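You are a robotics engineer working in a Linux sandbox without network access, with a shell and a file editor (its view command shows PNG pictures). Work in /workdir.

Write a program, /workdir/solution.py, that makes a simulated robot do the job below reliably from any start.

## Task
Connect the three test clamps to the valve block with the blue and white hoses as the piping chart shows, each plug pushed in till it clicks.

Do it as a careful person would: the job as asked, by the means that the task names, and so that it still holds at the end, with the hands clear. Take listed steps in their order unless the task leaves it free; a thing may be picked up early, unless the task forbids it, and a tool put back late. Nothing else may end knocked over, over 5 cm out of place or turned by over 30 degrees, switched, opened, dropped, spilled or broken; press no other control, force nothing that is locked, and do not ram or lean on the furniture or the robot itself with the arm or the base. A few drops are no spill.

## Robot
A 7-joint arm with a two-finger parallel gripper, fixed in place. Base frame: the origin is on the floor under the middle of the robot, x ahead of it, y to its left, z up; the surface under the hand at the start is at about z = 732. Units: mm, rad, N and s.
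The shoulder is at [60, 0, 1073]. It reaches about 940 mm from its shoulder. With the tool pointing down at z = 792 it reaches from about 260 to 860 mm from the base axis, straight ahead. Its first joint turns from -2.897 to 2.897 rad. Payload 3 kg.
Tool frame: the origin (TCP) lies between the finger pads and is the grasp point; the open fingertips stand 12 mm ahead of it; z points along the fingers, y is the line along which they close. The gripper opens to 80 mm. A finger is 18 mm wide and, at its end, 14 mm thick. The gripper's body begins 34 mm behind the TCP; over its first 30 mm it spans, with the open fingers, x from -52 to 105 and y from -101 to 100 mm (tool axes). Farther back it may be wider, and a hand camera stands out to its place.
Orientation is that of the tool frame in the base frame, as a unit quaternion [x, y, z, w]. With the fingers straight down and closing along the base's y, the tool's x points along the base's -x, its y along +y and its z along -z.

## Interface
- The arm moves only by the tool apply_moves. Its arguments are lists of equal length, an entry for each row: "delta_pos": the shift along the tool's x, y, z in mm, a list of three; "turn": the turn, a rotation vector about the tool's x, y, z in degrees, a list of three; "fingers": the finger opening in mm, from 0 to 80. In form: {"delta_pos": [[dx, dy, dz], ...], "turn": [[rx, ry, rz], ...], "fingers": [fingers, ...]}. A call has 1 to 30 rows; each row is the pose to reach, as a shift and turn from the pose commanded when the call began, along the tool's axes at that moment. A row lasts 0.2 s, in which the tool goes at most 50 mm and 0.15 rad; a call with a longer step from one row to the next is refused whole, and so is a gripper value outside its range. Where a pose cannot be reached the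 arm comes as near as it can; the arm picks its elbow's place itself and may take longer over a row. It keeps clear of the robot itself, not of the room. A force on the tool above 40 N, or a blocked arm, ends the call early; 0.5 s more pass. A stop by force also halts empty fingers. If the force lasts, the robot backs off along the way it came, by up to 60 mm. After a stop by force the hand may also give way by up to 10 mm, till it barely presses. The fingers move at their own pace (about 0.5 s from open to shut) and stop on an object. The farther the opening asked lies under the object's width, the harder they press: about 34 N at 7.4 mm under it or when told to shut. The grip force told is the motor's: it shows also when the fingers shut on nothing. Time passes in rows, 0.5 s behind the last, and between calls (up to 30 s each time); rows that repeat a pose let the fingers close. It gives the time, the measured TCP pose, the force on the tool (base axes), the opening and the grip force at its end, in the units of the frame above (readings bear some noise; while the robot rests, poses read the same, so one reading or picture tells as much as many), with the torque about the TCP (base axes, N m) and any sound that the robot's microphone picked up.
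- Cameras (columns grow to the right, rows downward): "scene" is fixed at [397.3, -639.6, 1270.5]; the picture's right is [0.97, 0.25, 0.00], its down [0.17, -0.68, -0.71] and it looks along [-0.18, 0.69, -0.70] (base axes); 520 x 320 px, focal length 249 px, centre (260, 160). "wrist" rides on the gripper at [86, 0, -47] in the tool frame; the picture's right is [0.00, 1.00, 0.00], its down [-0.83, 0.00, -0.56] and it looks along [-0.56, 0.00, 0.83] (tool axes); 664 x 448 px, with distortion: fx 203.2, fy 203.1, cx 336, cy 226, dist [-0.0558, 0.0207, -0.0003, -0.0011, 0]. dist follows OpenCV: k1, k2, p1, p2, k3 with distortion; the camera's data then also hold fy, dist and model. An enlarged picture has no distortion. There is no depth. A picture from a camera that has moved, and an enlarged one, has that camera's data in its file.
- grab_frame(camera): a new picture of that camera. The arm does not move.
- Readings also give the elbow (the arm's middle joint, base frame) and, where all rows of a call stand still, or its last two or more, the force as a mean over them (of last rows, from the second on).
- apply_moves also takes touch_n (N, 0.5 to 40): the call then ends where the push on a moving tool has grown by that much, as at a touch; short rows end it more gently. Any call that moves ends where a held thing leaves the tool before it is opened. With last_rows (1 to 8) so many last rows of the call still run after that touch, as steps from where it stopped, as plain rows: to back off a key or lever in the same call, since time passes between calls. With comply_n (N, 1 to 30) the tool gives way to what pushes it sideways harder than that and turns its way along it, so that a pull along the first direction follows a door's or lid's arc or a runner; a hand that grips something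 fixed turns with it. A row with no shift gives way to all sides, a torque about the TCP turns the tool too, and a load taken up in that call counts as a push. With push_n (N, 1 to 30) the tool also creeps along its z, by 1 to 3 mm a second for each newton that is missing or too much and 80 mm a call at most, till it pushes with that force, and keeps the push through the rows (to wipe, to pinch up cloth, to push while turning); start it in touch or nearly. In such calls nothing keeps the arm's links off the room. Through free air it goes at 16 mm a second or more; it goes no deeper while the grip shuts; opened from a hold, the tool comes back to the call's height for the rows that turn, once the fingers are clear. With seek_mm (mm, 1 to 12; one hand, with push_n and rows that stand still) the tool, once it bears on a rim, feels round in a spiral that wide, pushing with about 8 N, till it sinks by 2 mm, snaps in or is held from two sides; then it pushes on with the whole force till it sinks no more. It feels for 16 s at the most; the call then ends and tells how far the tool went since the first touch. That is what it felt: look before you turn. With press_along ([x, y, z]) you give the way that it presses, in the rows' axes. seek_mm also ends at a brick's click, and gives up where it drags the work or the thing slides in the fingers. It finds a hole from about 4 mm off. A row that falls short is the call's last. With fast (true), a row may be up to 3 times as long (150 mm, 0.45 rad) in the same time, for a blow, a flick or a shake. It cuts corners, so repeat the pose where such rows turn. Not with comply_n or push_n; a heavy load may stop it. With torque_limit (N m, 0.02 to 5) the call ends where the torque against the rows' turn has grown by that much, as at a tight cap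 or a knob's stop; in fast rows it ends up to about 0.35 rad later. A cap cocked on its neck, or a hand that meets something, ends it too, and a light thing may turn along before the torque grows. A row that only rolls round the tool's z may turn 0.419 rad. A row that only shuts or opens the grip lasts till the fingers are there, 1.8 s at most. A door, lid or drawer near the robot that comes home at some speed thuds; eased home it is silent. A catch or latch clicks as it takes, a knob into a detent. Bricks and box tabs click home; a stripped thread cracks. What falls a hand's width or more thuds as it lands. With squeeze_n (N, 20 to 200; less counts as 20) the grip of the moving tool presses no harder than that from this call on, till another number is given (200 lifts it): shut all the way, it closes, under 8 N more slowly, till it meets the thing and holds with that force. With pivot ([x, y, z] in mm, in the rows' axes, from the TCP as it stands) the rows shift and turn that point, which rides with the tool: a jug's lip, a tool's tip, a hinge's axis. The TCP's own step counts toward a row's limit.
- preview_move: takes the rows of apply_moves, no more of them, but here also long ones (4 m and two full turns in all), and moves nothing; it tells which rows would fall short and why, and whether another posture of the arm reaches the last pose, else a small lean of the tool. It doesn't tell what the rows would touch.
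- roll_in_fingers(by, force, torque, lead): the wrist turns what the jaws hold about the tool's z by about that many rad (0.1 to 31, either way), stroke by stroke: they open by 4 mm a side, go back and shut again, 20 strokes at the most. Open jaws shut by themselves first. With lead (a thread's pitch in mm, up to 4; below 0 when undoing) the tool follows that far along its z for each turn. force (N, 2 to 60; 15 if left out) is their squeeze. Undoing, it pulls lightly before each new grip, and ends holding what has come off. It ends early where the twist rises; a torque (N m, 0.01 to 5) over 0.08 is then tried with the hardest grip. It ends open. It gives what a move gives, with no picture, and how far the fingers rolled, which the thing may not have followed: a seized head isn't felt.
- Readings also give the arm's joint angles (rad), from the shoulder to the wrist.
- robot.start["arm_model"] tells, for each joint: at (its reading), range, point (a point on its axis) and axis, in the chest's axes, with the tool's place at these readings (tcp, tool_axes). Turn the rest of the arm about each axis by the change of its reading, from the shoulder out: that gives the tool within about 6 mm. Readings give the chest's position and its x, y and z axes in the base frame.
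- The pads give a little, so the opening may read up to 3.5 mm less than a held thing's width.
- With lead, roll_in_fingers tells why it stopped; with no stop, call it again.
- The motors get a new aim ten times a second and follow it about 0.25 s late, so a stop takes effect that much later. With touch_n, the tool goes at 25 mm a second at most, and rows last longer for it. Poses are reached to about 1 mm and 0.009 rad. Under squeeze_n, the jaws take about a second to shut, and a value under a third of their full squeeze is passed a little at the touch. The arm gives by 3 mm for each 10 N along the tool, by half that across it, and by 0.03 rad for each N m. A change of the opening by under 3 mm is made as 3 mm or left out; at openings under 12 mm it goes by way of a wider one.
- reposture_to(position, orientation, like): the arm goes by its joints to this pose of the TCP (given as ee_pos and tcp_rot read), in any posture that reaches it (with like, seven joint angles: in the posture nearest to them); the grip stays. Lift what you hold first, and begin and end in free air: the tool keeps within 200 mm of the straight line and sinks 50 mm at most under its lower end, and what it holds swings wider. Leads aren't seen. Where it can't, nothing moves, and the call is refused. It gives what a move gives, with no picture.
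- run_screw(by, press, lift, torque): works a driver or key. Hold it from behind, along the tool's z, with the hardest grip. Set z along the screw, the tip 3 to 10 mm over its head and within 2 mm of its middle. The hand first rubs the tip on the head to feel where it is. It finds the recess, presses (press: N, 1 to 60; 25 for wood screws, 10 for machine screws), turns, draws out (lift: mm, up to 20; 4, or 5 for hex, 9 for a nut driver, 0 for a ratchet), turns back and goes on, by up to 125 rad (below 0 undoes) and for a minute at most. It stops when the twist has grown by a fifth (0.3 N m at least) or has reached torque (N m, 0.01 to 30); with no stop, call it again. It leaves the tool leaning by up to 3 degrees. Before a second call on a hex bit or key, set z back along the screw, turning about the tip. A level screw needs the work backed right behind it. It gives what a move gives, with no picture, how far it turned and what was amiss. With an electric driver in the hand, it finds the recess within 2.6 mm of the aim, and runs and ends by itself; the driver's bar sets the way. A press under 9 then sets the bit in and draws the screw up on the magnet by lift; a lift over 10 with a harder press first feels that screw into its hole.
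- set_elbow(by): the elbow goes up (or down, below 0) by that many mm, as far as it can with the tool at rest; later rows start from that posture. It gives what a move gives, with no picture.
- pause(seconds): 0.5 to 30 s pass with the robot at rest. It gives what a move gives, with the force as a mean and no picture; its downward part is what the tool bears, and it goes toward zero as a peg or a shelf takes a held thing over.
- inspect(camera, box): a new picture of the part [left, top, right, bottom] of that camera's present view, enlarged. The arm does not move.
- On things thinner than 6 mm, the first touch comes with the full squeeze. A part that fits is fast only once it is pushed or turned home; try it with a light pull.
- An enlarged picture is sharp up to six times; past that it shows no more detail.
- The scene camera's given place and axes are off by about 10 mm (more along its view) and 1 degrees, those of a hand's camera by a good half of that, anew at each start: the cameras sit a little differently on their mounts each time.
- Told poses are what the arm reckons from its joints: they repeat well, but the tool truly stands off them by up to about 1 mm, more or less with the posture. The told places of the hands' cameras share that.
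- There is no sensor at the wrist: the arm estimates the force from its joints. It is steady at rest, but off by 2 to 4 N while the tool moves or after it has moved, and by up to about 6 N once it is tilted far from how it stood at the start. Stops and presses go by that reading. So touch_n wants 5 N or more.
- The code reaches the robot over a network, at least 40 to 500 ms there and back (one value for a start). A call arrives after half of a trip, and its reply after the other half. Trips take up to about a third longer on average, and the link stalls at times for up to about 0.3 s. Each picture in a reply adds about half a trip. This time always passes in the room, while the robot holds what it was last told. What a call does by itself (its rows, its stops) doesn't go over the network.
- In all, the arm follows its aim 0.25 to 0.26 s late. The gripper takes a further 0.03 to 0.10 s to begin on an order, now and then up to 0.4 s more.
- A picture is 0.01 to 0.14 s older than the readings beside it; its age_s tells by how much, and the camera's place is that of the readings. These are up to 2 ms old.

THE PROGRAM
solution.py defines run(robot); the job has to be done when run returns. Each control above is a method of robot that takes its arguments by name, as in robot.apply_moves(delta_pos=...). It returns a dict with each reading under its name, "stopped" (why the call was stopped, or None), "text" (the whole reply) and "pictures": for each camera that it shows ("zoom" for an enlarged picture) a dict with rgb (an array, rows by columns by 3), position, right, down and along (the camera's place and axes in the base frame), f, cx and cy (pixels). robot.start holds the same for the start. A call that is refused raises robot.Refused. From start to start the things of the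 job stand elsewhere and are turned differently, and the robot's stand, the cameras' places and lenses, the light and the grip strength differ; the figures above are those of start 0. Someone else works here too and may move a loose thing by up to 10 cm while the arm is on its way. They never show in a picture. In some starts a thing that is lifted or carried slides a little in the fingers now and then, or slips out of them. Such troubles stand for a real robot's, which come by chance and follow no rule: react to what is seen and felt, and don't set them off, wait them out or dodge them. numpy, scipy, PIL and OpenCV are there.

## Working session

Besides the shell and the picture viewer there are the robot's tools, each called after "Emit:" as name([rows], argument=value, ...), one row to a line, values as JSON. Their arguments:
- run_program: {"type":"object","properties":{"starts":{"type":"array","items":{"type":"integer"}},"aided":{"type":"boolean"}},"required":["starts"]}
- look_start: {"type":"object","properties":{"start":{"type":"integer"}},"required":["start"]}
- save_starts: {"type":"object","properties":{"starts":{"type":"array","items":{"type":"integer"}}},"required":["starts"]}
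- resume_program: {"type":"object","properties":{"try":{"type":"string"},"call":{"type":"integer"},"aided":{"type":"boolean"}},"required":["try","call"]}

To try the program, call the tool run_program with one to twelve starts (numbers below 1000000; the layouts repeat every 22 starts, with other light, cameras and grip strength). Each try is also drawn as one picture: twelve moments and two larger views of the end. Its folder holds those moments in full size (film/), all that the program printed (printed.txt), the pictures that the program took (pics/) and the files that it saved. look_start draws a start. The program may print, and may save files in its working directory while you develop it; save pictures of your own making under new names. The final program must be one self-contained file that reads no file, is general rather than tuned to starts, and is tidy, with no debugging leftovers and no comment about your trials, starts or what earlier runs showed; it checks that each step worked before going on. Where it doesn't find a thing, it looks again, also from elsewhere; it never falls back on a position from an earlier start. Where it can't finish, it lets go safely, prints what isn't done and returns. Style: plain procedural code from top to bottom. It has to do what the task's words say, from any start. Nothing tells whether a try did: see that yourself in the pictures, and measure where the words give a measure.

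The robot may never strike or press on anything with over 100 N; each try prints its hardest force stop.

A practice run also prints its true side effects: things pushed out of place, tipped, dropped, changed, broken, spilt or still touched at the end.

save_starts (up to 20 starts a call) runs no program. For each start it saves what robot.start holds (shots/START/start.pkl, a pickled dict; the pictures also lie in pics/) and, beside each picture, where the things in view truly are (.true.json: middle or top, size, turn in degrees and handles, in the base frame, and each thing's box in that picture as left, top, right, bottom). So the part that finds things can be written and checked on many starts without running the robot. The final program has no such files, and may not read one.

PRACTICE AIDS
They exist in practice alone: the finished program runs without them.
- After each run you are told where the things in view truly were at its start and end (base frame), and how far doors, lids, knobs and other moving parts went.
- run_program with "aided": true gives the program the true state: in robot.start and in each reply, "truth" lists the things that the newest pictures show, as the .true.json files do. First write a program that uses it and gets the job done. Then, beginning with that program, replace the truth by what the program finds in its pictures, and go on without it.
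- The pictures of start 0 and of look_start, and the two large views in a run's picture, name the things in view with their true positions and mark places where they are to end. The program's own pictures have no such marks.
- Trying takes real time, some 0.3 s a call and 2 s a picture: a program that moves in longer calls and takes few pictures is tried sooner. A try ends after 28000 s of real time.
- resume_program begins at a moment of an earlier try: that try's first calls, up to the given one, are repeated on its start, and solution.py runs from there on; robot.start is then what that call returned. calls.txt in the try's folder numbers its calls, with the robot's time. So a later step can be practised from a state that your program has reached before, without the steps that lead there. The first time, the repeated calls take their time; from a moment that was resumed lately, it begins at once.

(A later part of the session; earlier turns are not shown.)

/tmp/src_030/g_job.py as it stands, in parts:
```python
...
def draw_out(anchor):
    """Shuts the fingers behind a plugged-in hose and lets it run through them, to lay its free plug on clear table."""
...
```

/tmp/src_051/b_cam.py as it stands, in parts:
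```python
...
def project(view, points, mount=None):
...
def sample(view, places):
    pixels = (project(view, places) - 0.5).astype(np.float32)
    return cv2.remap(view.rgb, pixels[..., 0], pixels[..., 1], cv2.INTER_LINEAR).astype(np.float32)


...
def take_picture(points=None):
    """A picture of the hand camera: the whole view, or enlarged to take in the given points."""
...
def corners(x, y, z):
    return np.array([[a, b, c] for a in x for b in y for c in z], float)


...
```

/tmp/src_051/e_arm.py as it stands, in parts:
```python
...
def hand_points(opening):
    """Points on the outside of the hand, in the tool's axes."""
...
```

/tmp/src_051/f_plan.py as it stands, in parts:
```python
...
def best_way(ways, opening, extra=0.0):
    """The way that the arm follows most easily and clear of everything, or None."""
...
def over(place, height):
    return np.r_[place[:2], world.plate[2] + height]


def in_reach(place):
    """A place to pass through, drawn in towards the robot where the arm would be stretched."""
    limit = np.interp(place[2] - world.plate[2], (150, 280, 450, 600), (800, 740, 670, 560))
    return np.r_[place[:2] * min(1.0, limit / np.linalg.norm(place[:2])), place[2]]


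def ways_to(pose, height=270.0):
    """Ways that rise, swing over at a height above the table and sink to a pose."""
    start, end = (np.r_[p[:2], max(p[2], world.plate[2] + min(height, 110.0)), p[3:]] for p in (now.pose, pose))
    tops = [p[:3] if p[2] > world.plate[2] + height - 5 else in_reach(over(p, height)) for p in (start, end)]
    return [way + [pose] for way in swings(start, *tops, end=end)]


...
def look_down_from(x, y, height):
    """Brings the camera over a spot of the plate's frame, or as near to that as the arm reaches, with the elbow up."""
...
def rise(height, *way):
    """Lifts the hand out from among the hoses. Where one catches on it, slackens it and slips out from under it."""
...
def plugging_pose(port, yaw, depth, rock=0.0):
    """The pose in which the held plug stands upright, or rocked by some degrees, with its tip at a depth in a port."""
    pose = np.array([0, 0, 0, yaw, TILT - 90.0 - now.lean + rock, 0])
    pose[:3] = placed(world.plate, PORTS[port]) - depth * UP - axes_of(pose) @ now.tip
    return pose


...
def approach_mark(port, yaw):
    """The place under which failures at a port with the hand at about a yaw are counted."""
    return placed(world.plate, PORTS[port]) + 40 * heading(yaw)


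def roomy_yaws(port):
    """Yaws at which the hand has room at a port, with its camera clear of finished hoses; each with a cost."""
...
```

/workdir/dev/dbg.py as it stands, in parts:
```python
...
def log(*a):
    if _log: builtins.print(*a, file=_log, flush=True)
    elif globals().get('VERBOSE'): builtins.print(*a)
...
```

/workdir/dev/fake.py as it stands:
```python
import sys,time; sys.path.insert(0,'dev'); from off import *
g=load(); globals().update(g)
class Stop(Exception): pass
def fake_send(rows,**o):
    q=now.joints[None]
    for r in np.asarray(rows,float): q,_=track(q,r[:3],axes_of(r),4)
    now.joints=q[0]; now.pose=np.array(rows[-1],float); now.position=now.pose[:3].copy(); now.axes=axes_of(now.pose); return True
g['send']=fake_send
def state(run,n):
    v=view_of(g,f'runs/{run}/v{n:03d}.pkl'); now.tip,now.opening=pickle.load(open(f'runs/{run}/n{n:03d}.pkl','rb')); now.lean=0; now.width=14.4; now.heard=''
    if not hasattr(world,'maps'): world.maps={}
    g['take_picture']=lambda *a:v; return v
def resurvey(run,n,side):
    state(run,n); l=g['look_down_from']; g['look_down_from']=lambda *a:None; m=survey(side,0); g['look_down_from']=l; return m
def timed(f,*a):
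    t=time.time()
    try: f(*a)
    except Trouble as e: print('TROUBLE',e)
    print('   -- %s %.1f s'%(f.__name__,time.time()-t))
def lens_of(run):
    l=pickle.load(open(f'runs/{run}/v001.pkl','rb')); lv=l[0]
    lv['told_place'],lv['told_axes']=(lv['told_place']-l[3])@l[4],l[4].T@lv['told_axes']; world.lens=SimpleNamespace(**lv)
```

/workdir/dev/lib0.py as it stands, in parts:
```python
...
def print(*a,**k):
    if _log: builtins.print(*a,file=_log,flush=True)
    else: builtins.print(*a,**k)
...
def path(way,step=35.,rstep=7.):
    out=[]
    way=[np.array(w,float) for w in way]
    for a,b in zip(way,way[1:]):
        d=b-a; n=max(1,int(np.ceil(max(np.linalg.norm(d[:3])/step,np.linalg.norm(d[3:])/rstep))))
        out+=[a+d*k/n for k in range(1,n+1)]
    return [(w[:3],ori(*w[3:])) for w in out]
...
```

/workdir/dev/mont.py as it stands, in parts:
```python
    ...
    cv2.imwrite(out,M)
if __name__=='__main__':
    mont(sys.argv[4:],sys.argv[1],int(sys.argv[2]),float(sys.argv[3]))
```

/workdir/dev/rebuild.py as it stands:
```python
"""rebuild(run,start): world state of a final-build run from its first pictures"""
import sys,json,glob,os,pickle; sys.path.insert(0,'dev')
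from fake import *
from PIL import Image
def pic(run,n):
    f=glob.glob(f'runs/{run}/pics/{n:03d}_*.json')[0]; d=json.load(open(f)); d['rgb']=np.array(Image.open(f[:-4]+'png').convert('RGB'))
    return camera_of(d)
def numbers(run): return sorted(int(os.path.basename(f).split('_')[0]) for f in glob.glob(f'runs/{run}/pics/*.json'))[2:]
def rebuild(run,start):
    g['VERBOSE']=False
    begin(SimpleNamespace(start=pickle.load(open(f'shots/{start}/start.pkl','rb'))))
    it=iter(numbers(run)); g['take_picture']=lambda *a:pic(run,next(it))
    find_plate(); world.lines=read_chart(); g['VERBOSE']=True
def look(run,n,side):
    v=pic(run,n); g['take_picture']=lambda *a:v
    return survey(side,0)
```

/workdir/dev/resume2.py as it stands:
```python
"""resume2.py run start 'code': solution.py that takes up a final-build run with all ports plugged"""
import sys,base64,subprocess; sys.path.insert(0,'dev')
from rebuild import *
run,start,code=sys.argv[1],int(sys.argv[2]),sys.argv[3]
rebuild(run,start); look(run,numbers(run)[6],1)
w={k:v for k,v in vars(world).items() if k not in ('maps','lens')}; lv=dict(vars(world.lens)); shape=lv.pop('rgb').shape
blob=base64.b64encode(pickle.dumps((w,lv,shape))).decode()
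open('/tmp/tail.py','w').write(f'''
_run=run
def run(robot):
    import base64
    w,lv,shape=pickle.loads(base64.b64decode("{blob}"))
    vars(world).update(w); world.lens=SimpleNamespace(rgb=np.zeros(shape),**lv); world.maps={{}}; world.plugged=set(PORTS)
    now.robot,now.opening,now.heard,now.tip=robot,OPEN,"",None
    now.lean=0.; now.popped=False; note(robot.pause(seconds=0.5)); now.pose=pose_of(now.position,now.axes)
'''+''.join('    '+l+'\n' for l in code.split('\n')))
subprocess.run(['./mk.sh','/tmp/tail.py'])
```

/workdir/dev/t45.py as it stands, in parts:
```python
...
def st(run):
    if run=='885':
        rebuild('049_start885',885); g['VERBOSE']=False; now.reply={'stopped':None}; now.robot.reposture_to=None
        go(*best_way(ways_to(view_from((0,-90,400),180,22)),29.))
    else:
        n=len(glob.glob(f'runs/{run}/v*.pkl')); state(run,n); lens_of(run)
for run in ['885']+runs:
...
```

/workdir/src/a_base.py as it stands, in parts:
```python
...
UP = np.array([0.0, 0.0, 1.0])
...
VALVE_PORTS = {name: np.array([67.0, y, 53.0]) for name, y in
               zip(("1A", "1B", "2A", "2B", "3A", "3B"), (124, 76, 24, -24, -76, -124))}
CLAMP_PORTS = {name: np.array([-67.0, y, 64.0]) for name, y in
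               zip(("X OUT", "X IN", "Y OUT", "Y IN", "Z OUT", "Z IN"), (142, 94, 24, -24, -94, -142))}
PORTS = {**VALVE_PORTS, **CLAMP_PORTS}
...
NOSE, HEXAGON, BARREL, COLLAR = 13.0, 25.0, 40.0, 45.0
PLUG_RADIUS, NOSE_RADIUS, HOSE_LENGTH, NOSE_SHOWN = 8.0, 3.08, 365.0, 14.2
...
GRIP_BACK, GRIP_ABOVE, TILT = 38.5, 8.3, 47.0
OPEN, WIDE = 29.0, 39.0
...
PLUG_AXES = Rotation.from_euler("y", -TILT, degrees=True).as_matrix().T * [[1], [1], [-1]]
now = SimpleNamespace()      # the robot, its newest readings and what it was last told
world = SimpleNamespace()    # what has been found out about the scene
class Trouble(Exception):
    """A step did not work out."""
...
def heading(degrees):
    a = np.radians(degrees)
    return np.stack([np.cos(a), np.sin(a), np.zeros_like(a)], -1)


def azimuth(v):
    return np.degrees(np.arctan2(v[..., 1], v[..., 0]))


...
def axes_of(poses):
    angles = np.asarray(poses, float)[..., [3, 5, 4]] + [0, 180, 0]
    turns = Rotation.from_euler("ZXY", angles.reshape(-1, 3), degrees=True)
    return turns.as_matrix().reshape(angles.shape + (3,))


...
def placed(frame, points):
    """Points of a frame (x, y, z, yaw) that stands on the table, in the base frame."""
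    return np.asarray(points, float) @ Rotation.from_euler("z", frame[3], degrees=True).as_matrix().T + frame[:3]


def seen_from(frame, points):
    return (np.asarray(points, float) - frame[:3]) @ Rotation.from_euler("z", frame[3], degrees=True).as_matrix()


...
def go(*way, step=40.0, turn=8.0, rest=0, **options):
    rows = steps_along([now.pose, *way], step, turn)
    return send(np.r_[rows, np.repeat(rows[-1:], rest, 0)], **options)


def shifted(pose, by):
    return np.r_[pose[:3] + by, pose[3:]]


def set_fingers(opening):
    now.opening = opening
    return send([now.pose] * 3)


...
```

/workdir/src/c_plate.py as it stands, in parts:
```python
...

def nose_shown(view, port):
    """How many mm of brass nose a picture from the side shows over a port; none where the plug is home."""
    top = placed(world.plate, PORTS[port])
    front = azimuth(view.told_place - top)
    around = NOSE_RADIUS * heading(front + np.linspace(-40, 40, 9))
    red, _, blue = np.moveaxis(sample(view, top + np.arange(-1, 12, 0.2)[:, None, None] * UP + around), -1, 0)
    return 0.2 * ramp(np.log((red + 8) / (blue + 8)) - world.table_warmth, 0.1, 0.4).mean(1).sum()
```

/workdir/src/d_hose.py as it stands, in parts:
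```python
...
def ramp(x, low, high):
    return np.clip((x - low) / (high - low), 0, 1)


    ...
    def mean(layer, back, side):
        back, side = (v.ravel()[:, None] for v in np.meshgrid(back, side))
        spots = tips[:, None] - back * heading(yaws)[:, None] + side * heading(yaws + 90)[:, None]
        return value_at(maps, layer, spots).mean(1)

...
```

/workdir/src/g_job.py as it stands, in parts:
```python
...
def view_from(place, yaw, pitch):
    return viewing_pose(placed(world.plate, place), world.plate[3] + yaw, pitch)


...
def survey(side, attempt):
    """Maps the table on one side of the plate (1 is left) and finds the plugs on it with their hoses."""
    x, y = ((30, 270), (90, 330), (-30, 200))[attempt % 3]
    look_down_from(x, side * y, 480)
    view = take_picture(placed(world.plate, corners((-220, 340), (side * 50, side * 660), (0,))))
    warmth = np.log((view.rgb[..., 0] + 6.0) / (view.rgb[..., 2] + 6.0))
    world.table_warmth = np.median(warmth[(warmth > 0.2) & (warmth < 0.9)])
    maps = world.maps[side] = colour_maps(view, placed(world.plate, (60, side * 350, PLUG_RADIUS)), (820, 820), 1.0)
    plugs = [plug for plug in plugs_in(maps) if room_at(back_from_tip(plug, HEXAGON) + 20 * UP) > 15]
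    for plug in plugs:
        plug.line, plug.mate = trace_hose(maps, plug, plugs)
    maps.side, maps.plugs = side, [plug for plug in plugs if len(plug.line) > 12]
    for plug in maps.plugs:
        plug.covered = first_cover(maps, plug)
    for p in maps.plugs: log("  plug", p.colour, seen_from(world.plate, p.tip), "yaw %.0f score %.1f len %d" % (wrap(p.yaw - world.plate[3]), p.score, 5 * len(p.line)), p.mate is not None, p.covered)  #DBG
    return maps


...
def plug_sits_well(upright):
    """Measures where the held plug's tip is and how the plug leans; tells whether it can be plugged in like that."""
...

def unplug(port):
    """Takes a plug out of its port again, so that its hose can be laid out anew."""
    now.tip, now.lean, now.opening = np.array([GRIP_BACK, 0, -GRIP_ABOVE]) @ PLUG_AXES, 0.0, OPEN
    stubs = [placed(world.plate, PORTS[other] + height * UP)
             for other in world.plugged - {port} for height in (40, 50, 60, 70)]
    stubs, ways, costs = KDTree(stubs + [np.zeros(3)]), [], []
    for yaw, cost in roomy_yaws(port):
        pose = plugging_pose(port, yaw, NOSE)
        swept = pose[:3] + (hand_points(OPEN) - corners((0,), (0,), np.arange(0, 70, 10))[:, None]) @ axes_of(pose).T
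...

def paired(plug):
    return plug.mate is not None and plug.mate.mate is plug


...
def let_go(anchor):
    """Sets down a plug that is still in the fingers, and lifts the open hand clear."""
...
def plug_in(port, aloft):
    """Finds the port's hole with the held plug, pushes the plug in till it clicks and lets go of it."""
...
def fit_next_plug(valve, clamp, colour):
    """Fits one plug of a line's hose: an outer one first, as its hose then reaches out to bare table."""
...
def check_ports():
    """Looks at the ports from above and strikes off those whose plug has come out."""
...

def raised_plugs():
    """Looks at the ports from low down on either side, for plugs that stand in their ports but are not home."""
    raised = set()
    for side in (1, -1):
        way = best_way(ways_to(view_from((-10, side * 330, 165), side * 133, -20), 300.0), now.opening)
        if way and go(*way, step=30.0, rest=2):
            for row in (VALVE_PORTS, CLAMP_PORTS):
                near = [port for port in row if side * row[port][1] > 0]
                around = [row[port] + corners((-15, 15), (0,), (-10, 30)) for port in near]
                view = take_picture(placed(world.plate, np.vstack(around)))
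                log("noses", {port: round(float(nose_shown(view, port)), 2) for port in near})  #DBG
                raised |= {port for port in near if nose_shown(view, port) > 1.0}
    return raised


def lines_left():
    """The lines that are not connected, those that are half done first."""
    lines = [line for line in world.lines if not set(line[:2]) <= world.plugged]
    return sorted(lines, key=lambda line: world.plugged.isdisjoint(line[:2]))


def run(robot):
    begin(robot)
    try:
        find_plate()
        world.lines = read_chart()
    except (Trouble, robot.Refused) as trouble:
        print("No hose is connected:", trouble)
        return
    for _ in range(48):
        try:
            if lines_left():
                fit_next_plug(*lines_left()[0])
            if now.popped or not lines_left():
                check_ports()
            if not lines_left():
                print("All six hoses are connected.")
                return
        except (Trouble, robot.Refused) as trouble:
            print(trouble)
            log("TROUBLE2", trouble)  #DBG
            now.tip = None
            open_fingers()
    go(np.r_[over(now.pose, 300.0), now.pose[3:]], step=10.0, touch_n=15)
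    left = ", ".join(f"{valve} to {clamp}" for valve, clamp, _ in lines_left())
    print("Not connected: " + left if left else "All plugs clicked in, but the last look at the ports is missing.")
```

```bash
cd /workdir; python3 - <<'EOF'
s=open('src/g_job.py').read()
a,b=s.index('def unplug'),s.index('def paired')
s=s[:a]+'''def draw_out(port, depth):
    """Grips the plug that stands in a port with its tip at about a depth, and draws it out."""
    now.tip, now.lean, now.opening = np.array([GRIP_BACK, 0, -GRIP_ABOVE]) @ PLUG_AXES, 0.0, OPEN
    stubs = [placed(world.plate, PORTS[other] + height * UP)
             for other in world.plugged - {port} for height in (40, 50, 60, 70)]
    stubs, ways, costs = KDTree(stubs + [np.zeros(3)]), [], []
    for yaw, cost in roomy_yaws(port):
        pose = plugging_pose(port, yaw, depth)
        swept = pose[:3] + (hand_points(OPEN) - corners((0,), (0,), np.arange(0, 70, 10))[:, None]) @ axes_of(pose).T
        found = [way + [pose] for way in ways_to(shifted(pose, -75 * axes_of(pose)[:, 2]))]
        ways, costs = ways + found, costs + [cost + 15 * ramp(stubs.query(swept)[0].min(), 20, 5)] * len(found)
    way = best_way(ways, OPEN, np.array(costs))
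    tip, now.tip = now.tip, None
    if not way:
        raise Trouble("there is no way to the plug in port " + port)
    log("unplug", port, way[-1][3] - world.plate[3])  #DBG
    world.shunned.append(approach_mark(port, way[-1][3]))
    reached = go(*way[:-1], rest=1) and any(go(way[-1], step=10.0, touch_n=14) for _ in range(2))
    if not (reached and set_fingers(0.0) and 12 < now.width < 18.5):
        raise Trouble("the plug in port " + port + " could not be gripped")
    take_picture()  #DBG
    now.heard = ""
    lifted = go(shifted(now.pose, 30 * UP), step=3.0) and now.width > 12
    if not ("pop" in now.heard or lifted and depth < NOSE):
        now.popped = True
        raise Trouble("the plug did not come out of port " + port)
    now.tip, now.popped = tip, False
    world.plugged.discard(port)


def unplug(port):
    """Takes a plug out of its port again, so that its hose can be laid out anew."""
    draw_out(port, NOSE)
    if not go(np.r_[in_reach(over(now.pose, 400.0)), now.pose[3:]], step=10.0, touch_n=15):
        raise Trouble("the hose from port " + port + " could not be lifted out")
    if not plug_sits_well(True):
        raise Trouble("the plug does not sit well in the fingers")


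'''+s[b:]
a,b=s.index('def raised_plugs'),s.index('def lines_left')
s=s[:a]+'''def raised_plugs():
    """Looks at the ports from low down for plugs that are not home; gives how much of each one's nose shows."""
    shown = dict.fromkeys(PORTS, 0.0)
    for side in (1, -1):
        look_down_from(30, side * 270, 480)
        for x, yaw in ((-140, 155), (5, 136)):
            way = best_way(ways_to(view_from((x, side * 340, 165), side * yaw, -18), 150.0), now.opening)
            if not (way and go(*way, step=30.0, rest=2)):
                continue
            for row in (VALVE_PORTS, CLAMP_PORTS):
                near = [port for port in row if side * row[port][1] > 0]
                around = [row[port] + corners((-15, 15), (0,), (-10, 30)) for port in near]
                view = take_picture(placed(world.plate, np.vstack(around)))
                log("noses", {port: round(float(nose_shown(view, port)), 2) for port in near})  #DBG
                shown.update({port: max(shown[port], nose_shown(view, port)) for port in near})
    return {port: length for port, length in shown.items() if length > 1.0}


def refit(port, shown):
    """Draws out a plug that stands in its port without being home, and plugs it in anew."""
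    line = next(line[:2] for line in world.lines if port in line)
    world.side, world.loose = int(np.sign(PORTS[line[0]][1] + PORTS[line[1]][1])), []
    try:
        draw_out(port, max(NOSE - shown - 1.5, 4.0))
        plug_in(port, shifted(now.pose, 170 * UP))
    except (Trouble, now.robot.Refused) as trouble:
        print(f"{line[0]} to {line[1]}: {trouble}; trying again")
        log("TROUBLE", trouble)  #DBG
        let_go(line[port == line[0]])


'''+s[b:]
open('src/g_job.py','w').write(s)
EOF
python3 dev/resume2.py 049_start885 885 'world.maps[1]=survey(1,0)
r=raised_plugs(); print(r)
check_ports()
for p,s in r.items(): refit(p,s)
print(raised_plugs()); check_ports()' > /dev/null
```

```text
(no output)
```

Emit:
resume_program(try="049_start885", call=414)

```text
start 885: the program ran to its end; ended at 1354 s after 112 calls; force stops 0; side effects: none; picture: runs/054_start885/film.png
truly, at the start (base frame, mm): blue test hose middle [523.0, 298.0, 724.0]; blue hose plug middle [577.0, 259.0, 728.0], turned -161.0 degrees; blue hose plug middle [587.0, 218.0, 728.0], turned -168.0 degrees; blue test hose middle [362.0, 516.0, 724.0]; blue hose plug middle [468.0, 557.0, 728.0], turned -170.0 degrees; blue hose plug middle [475.0, 515.0, 728.0], turned -171.0 degrees; blue test hose middle [344.0, -205.0, 724.0]; blue hose plug middle [457.0, -208.0, 728.0], turned 168.0 degrees; blue hose plug middle [449.0, -249.0, 728.0], turned 168.0 degrees; white test hose middle [471.0, 469.0, 724.0]; white hose plug middle [587.0, 451.0, 728.0], turned 142.0 degrees; white hose plug middle [561.0, 418.0, 728.0], turned 141.0 degrees; white test hose middle [474.0, -103.0, 724.0]; white hose plug middle [583.0, -76.0, 728.0], turned 152.0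 degrees; white hose plug middle [562.0, -112.0, 728.0], turned 148.0 degrees; white test hose middle [326.0, -391.0, 724.0]
truly, at the end (base frame, mm): blue test hose middle [421.0, 207.0, 841.0]; blue hose plug middle [338.0, 242.0, 794.0], turned -153.0 degrees; blue hose plug middle [472.0, 124.0, 783.0], turned 65.0 degrees; blue test hose middle [360.0, 206.0, 814.0]; blue hose plug middle [472.0, 224.0, 783.0], turned -43.0 degrees; blue hose plug middle [338.0, 124.0, 795.0], turned -30.0 degrees; blue test hose middle [397.0, -37.0, 804.0]; blue hose plug middle [472.0, 24.0, 783.0], turned 30.0 degrees; blue hose plug middle [338.0, 6.0, 794.0], turned 25.0 degrees; white test hose middle [409.0, 121.0, 799.0]; white hose plug middle [472.0, 176.0, 783.0], turned -109.0 degrees; white hose plug middle [338.0, 75.0, 794.0], turned 140.0 degrees; white test hose middle [405.0, 29.0, 831.0]; white hose plug middle [338.0, -42.0, 794.0], turned 106.0 degrees; white hose plug middle [472.0, -24.0, 783.0], turned -105.0 degrees; white test hose middle [393.0, 155.0, 847.0]
{'X IN': np.float64(4.8956913174944745), 'Y OUT': np.float64(7.1233025334774895)}
{'X IN': np.float64(1.8752275095125457)}
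```

```bash
cd /workdir; grep -v '^send\|^way' runs/054_start885/log.txt | cut -c1-220 | tr '\n' '|' | cut -c1-6000; cat > dev/t47.py <<'EOF'
"""strips round each near port in the low views of a dev run"""
import sys; sys.path.insert(0,'dev')
from rebuild import *
def lows(run):
    for f in sorted(glob.glob(f'runs/{run}/v*.pkl')):
        n=int(os.path.basename(f)[1:-4]); v=state(run,n)
        if world.plate is None: continue
        p=seen_from(world.plate,v.told_place)
        if abs(p[2]-165)<8 and abs(abs(p[1])-340)<8 and abs(now.pose[4]+18)<2:
            for port in PORTS:
                px=project(v,placed(world.plate,PORTS[port]))
                if PORTS[port][1]*p[1]>0 and 0<px[0]<v.rgb.shape[1] and 0<px[1]<v.rgb.shape[0]: yield n,v,port
def strip(v,port,n):
    top=placed(world.plate,PORTS[port]); front=azimuth(v.told_place-top)
    z,l=np.mgrid[18:-8:-.2,-11:11:.2]
    im=sample(v,top+z[...,None]*UP+l[...,None]*heading(front+90)+3*heading(front)).astype(np.uint8)[...,::-1].copy()
    cv2.line(im,(0,90),(12,90),(0,0,255)); cv2.putText(im,f'{n} {port} {nose_shown(v,port):.1f}',(1,10),0,.35,(0,255,255),1); return im
def sheet(ims,c=12,f='v/a.png'):
    while len(ims)%c: ims.append(ims[0]*0)
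    cv2.imwrite(f,np.vstack([np.hstack(ims[k:k+c]) for k in range(0,len(ims),c)]))
if __name__=='__main__': sheet([strip(v,p,n) for r in sys.argv[1:] for n,v,p in lows(r)])
EOF
python3 dev/t47.py 054_start885
```

```text
elbow 1129.1 [0.59 0.25 0.04 1.57 0.21 1.64 0.61] [0.16 0.3  0.11] None|picture 1|picture 2|noses {'1A': 0.0, '1B': 0.0, '2A': 0.0}|picture 3|noses {'X OUT': 0.0, 'X IN': 4.9, 'Y OUT': 7.12}|picture 4|noses {'1A': 0.0, '1B': 0.0, '2A': 0.0}|picture 5|noses {'X OUT': 0.0, 'X IN': 0.0, 'Y OUT': 1.44}|elbow 1149.7 [-0.01 -0.04 -0.3   1.93 -0.13  1.62 -0.29] [ 0.01 -0.2   0.51] None|picture 6|noses {'2B': 0.0, '3A': 0.0, '3B': 0.0}|picture 7|noses {'Y IN': 0.0, 'Z OUT': 0.0, 'Z IN': 0.0}|picture 8|noses {'2B': 0.0, '3A': 0.0, '3B': 0.0}|picture 9|noses {'Y IN': 0.0, 'Z OUT': 0.0, 'Z IN': 0.0}|elbow 1168.4 [ 0.41 -0.05 -0.03  2.16  0.14  1.4   0.33] [-0.09  0.12 -0.09] None|picture 10|picture 11|picture 12|check []|yaws [[180.0, 5.5, 5.8], [195.0, 3.5, 8.0], [210.0, 3.6, 8.5], [230.0, 3.5, 9.0], [165.0, 3.5, 9.0], [245.0, 3.3, 10.5], [300.0, 3.9, 20.5], [285.0, 3.5, 25.7], [315.0, 3.5, 26.5], [330.0, 3.3, 26.9]]|unplug X IN 300.0|picture 13|heard pop|picture 14|held 47.4 -0.7 -10.1 (-8.3) lean -8.6 clear 0.80 width 14.1|depth 4.2|depth 8.9 [-2. -1. 27.] rock 0 torque -0.3531182652548041|depth 8.9 [-0.  0. 22.] rock 0 torque -0.32485893936447985|depth 13.0 [ 4. -1. 10.] rock 4 torque -0.3616921979811269|depth 15.0 [ 2. -3. 15.] rock 4 torque -0.16132511699222807|picture 15|held 43.1 -0.2 -10.3 (-9.3) lean -12.2 clear 0.73 width 14.4|depth 3.5|depth 8.8 [-3.  0. 29.] rock 0 torque -0.29388340255186063|depth 8.8 [ 1. -1. 24.] rock 0 torque -0.3129790845907579|depth 11.5 [ 4. -1. 15.] rock 4 torque -0.24237187265636373|heard snap|depth 16.0 [ 1. -2.  6.] at rock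 0 snap|HOOKED [-1.6   0.3  -7.7   0.23  0.12 -0.08] [-1.55 -4.04 -7.37] [ 0.7   0.04 -0.16] 85.29777953672722 -41.62711190907125|HOOKED [ 0.6   0.9  -5.5  -0.11  0.19  0.11] [ 2.87 -1.43 -5.34] [0.15 0.43 0.29] 79.30052099339234 33.56113819143852|SHRUG -90.0|yaws [[220.0, 5.0, 5.5], [180.0, 5.5, 5.8], [195.0, 3.5, 8.0], [235.0, 3.5, 8.8], [165.0, 3.5, 9.0], [250.0, 3.2, 14.5], [325.0, 4.6, 14.7], [310.0, 3.5, 25.0], [295.0, 3.3, 26.0]]|unplug Y OUT 325.0|picture 16|heard pop|picture 17|held 38.3 0.3 -14.3 (-8.3) lean -44.4 clear 0.25 width 14.4|picture 18|held 44.6 0.2 -13.5 (-8.3) lean -13.6 clear 0.90 width 14.4|depth 4.7|depth 10.3 [-5. -2. 12.] rock 0 torque -0.42323661000429785|heard snap|depth 13.9 [-3. -2. 15.] at rock 0 snap|picture 19|noses {'1A': 0.0, '1B': 0.0, '2A': 0.0}|picture 20|noses {'X OUT': 0.0, 'X IN': 1.88, 'Y OUT': 0.47}|picture 21|noses {'1A': 0.0, '1B': 0.0, '2A': 0.0}|picture 22|noses {'X OUT': 0.0, 'X IN': 0.0, 'Y OUT': 0.02}|elbow 1332.3 [-0.28 -0.04 -0.04  1.93 -0.12  1.61 -0.3 ] [ 0.11  0.3  -0.09] None|picture 23|noses {'2B': 0.0, '3A': 0.0, '3B': 0.0}|picture 24|noses {'Y IN': 0.0, 'Z OUT': 0.0, 'Z IN': 0.0}|picture 25|noses {'2B': 0.0, '3A': 0.0, '3B': 0.0}|picture 26|noses {'Y IN': 0.0, 'Z OUT': 0.0, 'Z IN': 0.0}|picture 27|picture 28|picture 29|check []|
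```

View /workdir/v/a.png

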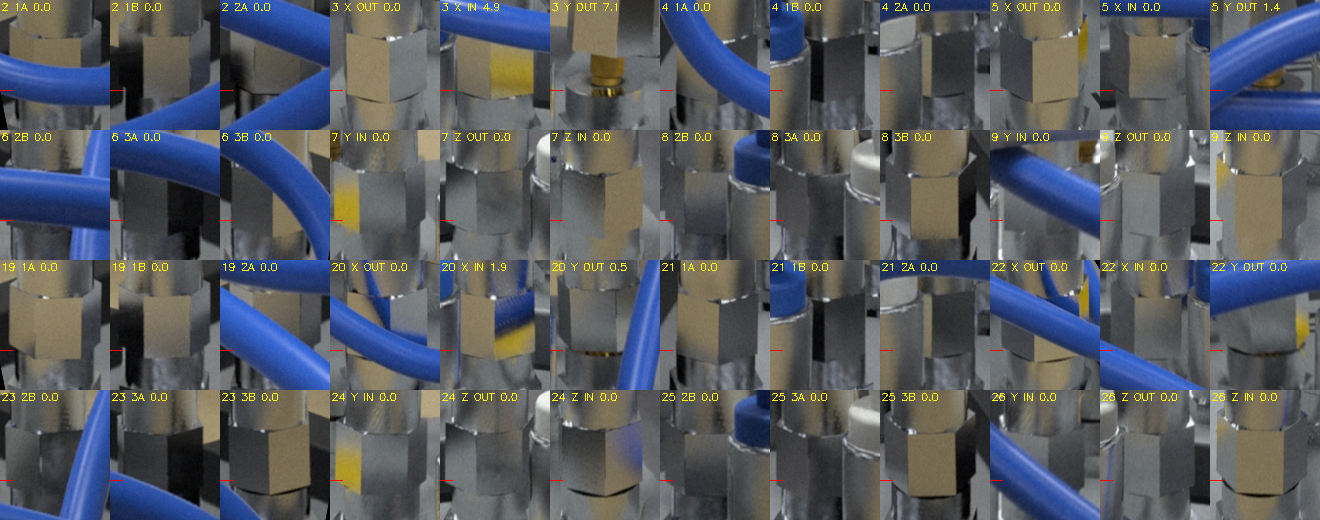

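```bash
cd /workdir; cat > dev/t48.py <<'EOF'
import sys; sys.path.insert(0,'dev')
from t47 import *
for n,v,port in lows('054_start885'):
    if (n,port) in ((3,'X IN'),(3,'Y OUT'),(5,'Y OUT'),(20,'X IN'),(3,'X OUT'),(20,'Y OUT'),(7,'Y IN')):
        top=placed(world.plate,PORTS[port]); front=azimuth(v.told_place-top)
        z,l=np.mgrid[8:-1:-.2,-8:8:.2]
        im=sample(v,top+z[...,None]*UP+l[...,None]*heading(front+90)+3*heading(front)).reshape(-1,3)
        w=np.log((im[:,0]+8)/(im[:,2]+8))-world.table_warmth; k=w>.3
        if port=='X OUT': k=abs(w)<.1
        r=np.log((im[k,0]+8)/(im[k,1]+8))
        print(n,port,k.sum(),np.median(im[k],0),'warm',np.percentile(w[k],[10,50,90]),'red',np.percentile(r,[10,50,90]))
EOF
python3 dev/t48.py
```

```text
3 X OUT 1887 [144. 131. 100.] warm [-0.    0.02  0.04] red [0.07 0.09 0.1 ]
3 X IN 1445 [153. 134.  53.] warm [0.38 0.63 0.8 ] red [0.11 0.13 0.15]
3 Y OUT 1004 [93. 73. 29.] warm [0.42 0.69 0.86] red [0.17 0.21 0.25]
5 Y OUT 203 [88. 70. 34.] warm [0.35 0.54 0.69] red [0.17 0.2  0.23]
7 Y IN 483 [173. 151.  46.] warm [0.42 0.9  1.22] red [0.11 0.13 0.15]
20 X IN 656 [155. 137.  52.] warm [0.36 0.62 0.86] red [0.1  0.13 0.14]
20 Y OUT 50 [59.5 46.5 21.5] warm [0.34 0.49 0.65] red [0.15 0.2  0.24]
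```

```bash
cd /workdir; python3 - <<'EOF'
s=open('src/c_plate.py').read()
a=s.index('def nose_shown')
s=s[:a]+'''def nose_shown(view, port):
    """How many mm of brass nose a picture from the side shows over a port; none where the plug is home."""
    top = placed(world.plate, PORTS[port])
    around = NOSE_RADIUS * heading(azimuth(view.told_place - top) + np.linspace(-40, 40, 10))
    halves = sample(view, top + np.arange(-1, 12, 0.2)[:, None, None] * UP + around).reshape(-1, 2, 5, 3).mean(2)
    red, green, blue = np.moveaxis(np.log(ndimage.uniform_filter1d(halves, 3, axis=0) + 8), -1, 0)
    # Chrome mirrors the table and the yellow labels, but brass is redder than both.
    brass = (red - blue > world.table_warmth + 0.25) & (red - green > world.table_redness + 0.075)
    return 0.2 * np.count_nonzero(brass.all(1))
'''
open('src/c_plate.py','w').write(s)
s=open('src/g_job.py').read()
s=s.replace('''    warmth = np.log((view.rgb[..., 0] + 6.0) / (view.rgb[..., 2] + 6.0))
    world.table_warmth = np.median(warmth[(warmth > 0.2) & (warmth < 0.9)])
''','''    redness, warmth = (np.log((view.rgb[..., 0] + 6.0) / (view.rgb[..., k] + 6.0)) for k in (1, 2))
    table = (warmth > 0.2) & (warmth < 0.9)
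    world.table_redness, world.table_warmth = np.median(redness[table]), np.median(warmth[table])
''')
a,b=s.index('    for _ in range(48):'),s.index('        except (Trouble, robot.Refused) as trouble:\n            print(trouble)')
s=s[:a]+'''    refitted = []
    for _ in range(60):
        try:
            if now.popped:
                check_ports()
            if lines_left():
                fit_next_plug(*lines_left()[0])
                continue
            raised = raised_plugs()
            check_ports()
            port = min(raised, key=refitted.count, default=None)
            if lines_left():
                continue
            if port is None or refitted.count(port) > 2:
                print("Not home: " + ", ".join(raised) if raised else "All six hoses are connected.")
                return
            refitted.append(port)
            refit(port, raised[port])
'''+s[b:]
open('src/g_job.py','w').write(s)
EOF
sed -n '/^def run/,$p' src/g_job.py
cat > dev/t48.py <<'EOF'
import sys; sys.path.insert(0,'dev')
from t47 import *
resurvey('054_start885',1,1); print(world.table_redness)
print([(n,p,round(nose_shown(v,p),1)) for n,v,p in lows('054_start885') if nose_shown(v,p)>0])
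EOF
python3 dev/t48.py
```

```text
def run(robot):
    begin(robot)
    try:
        find_plate()
        world.lines = read_chart()
    except (Trouble, robot.Refused) as trouble:
        print("No hose is connected:", trouble)
        return
    refitted = []
    for _ in range(60):
        try:
            if now.popped:
                check_ports()
            if lines_left():
                fit_next_plug(*lines_left()[0])
                continue
            raised = raised_plugs()
            check_ports()
            port = min(raised, key=refitted.count, default=None)
            if lines_left():
                continue
            if port is None or refitted.count(port) > 2:
                print("Not home: " + ", ".join(raised) if raised else "All six hoses are connected.")
                return
            refitted.append(port)
            refit(port, raised[port])
        except (Trouble, robot.Refused) as trouble:
            print(trouble)
            log("TROUBLE2", trouble)  #DBG
            now.tip = None
            open_fingers()
    go(np.r_[over(now.pose, 300.0), now.pose[3:]], step=10.0, touch_n=15)
    left = ", ".join(f"{valve} to {clamp}" for valve, clamp, _ in lines_left())
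    print("Not connected: " + left if left else "All plugs clicked in, but the last look at the ports is missing.")
0.08438739227754741
[(3, 'Y OUT', np.float64(5.4))]
```

```bash
cd /workdir; python3 - <<'EOF'
s=open('src/g_job.py').read()
s=s.replace('''                shown.update({port: max(shown[port], nose_shown(view, port)) for port in near})
''','''                shown.update({port: max(shown[port], nose_shown(view, port)) for port in near})
        rise(265.0)
''')
open('src/g_job.py','w').write(s)
EOF
./mk.sh
```

```text
(no output)
```

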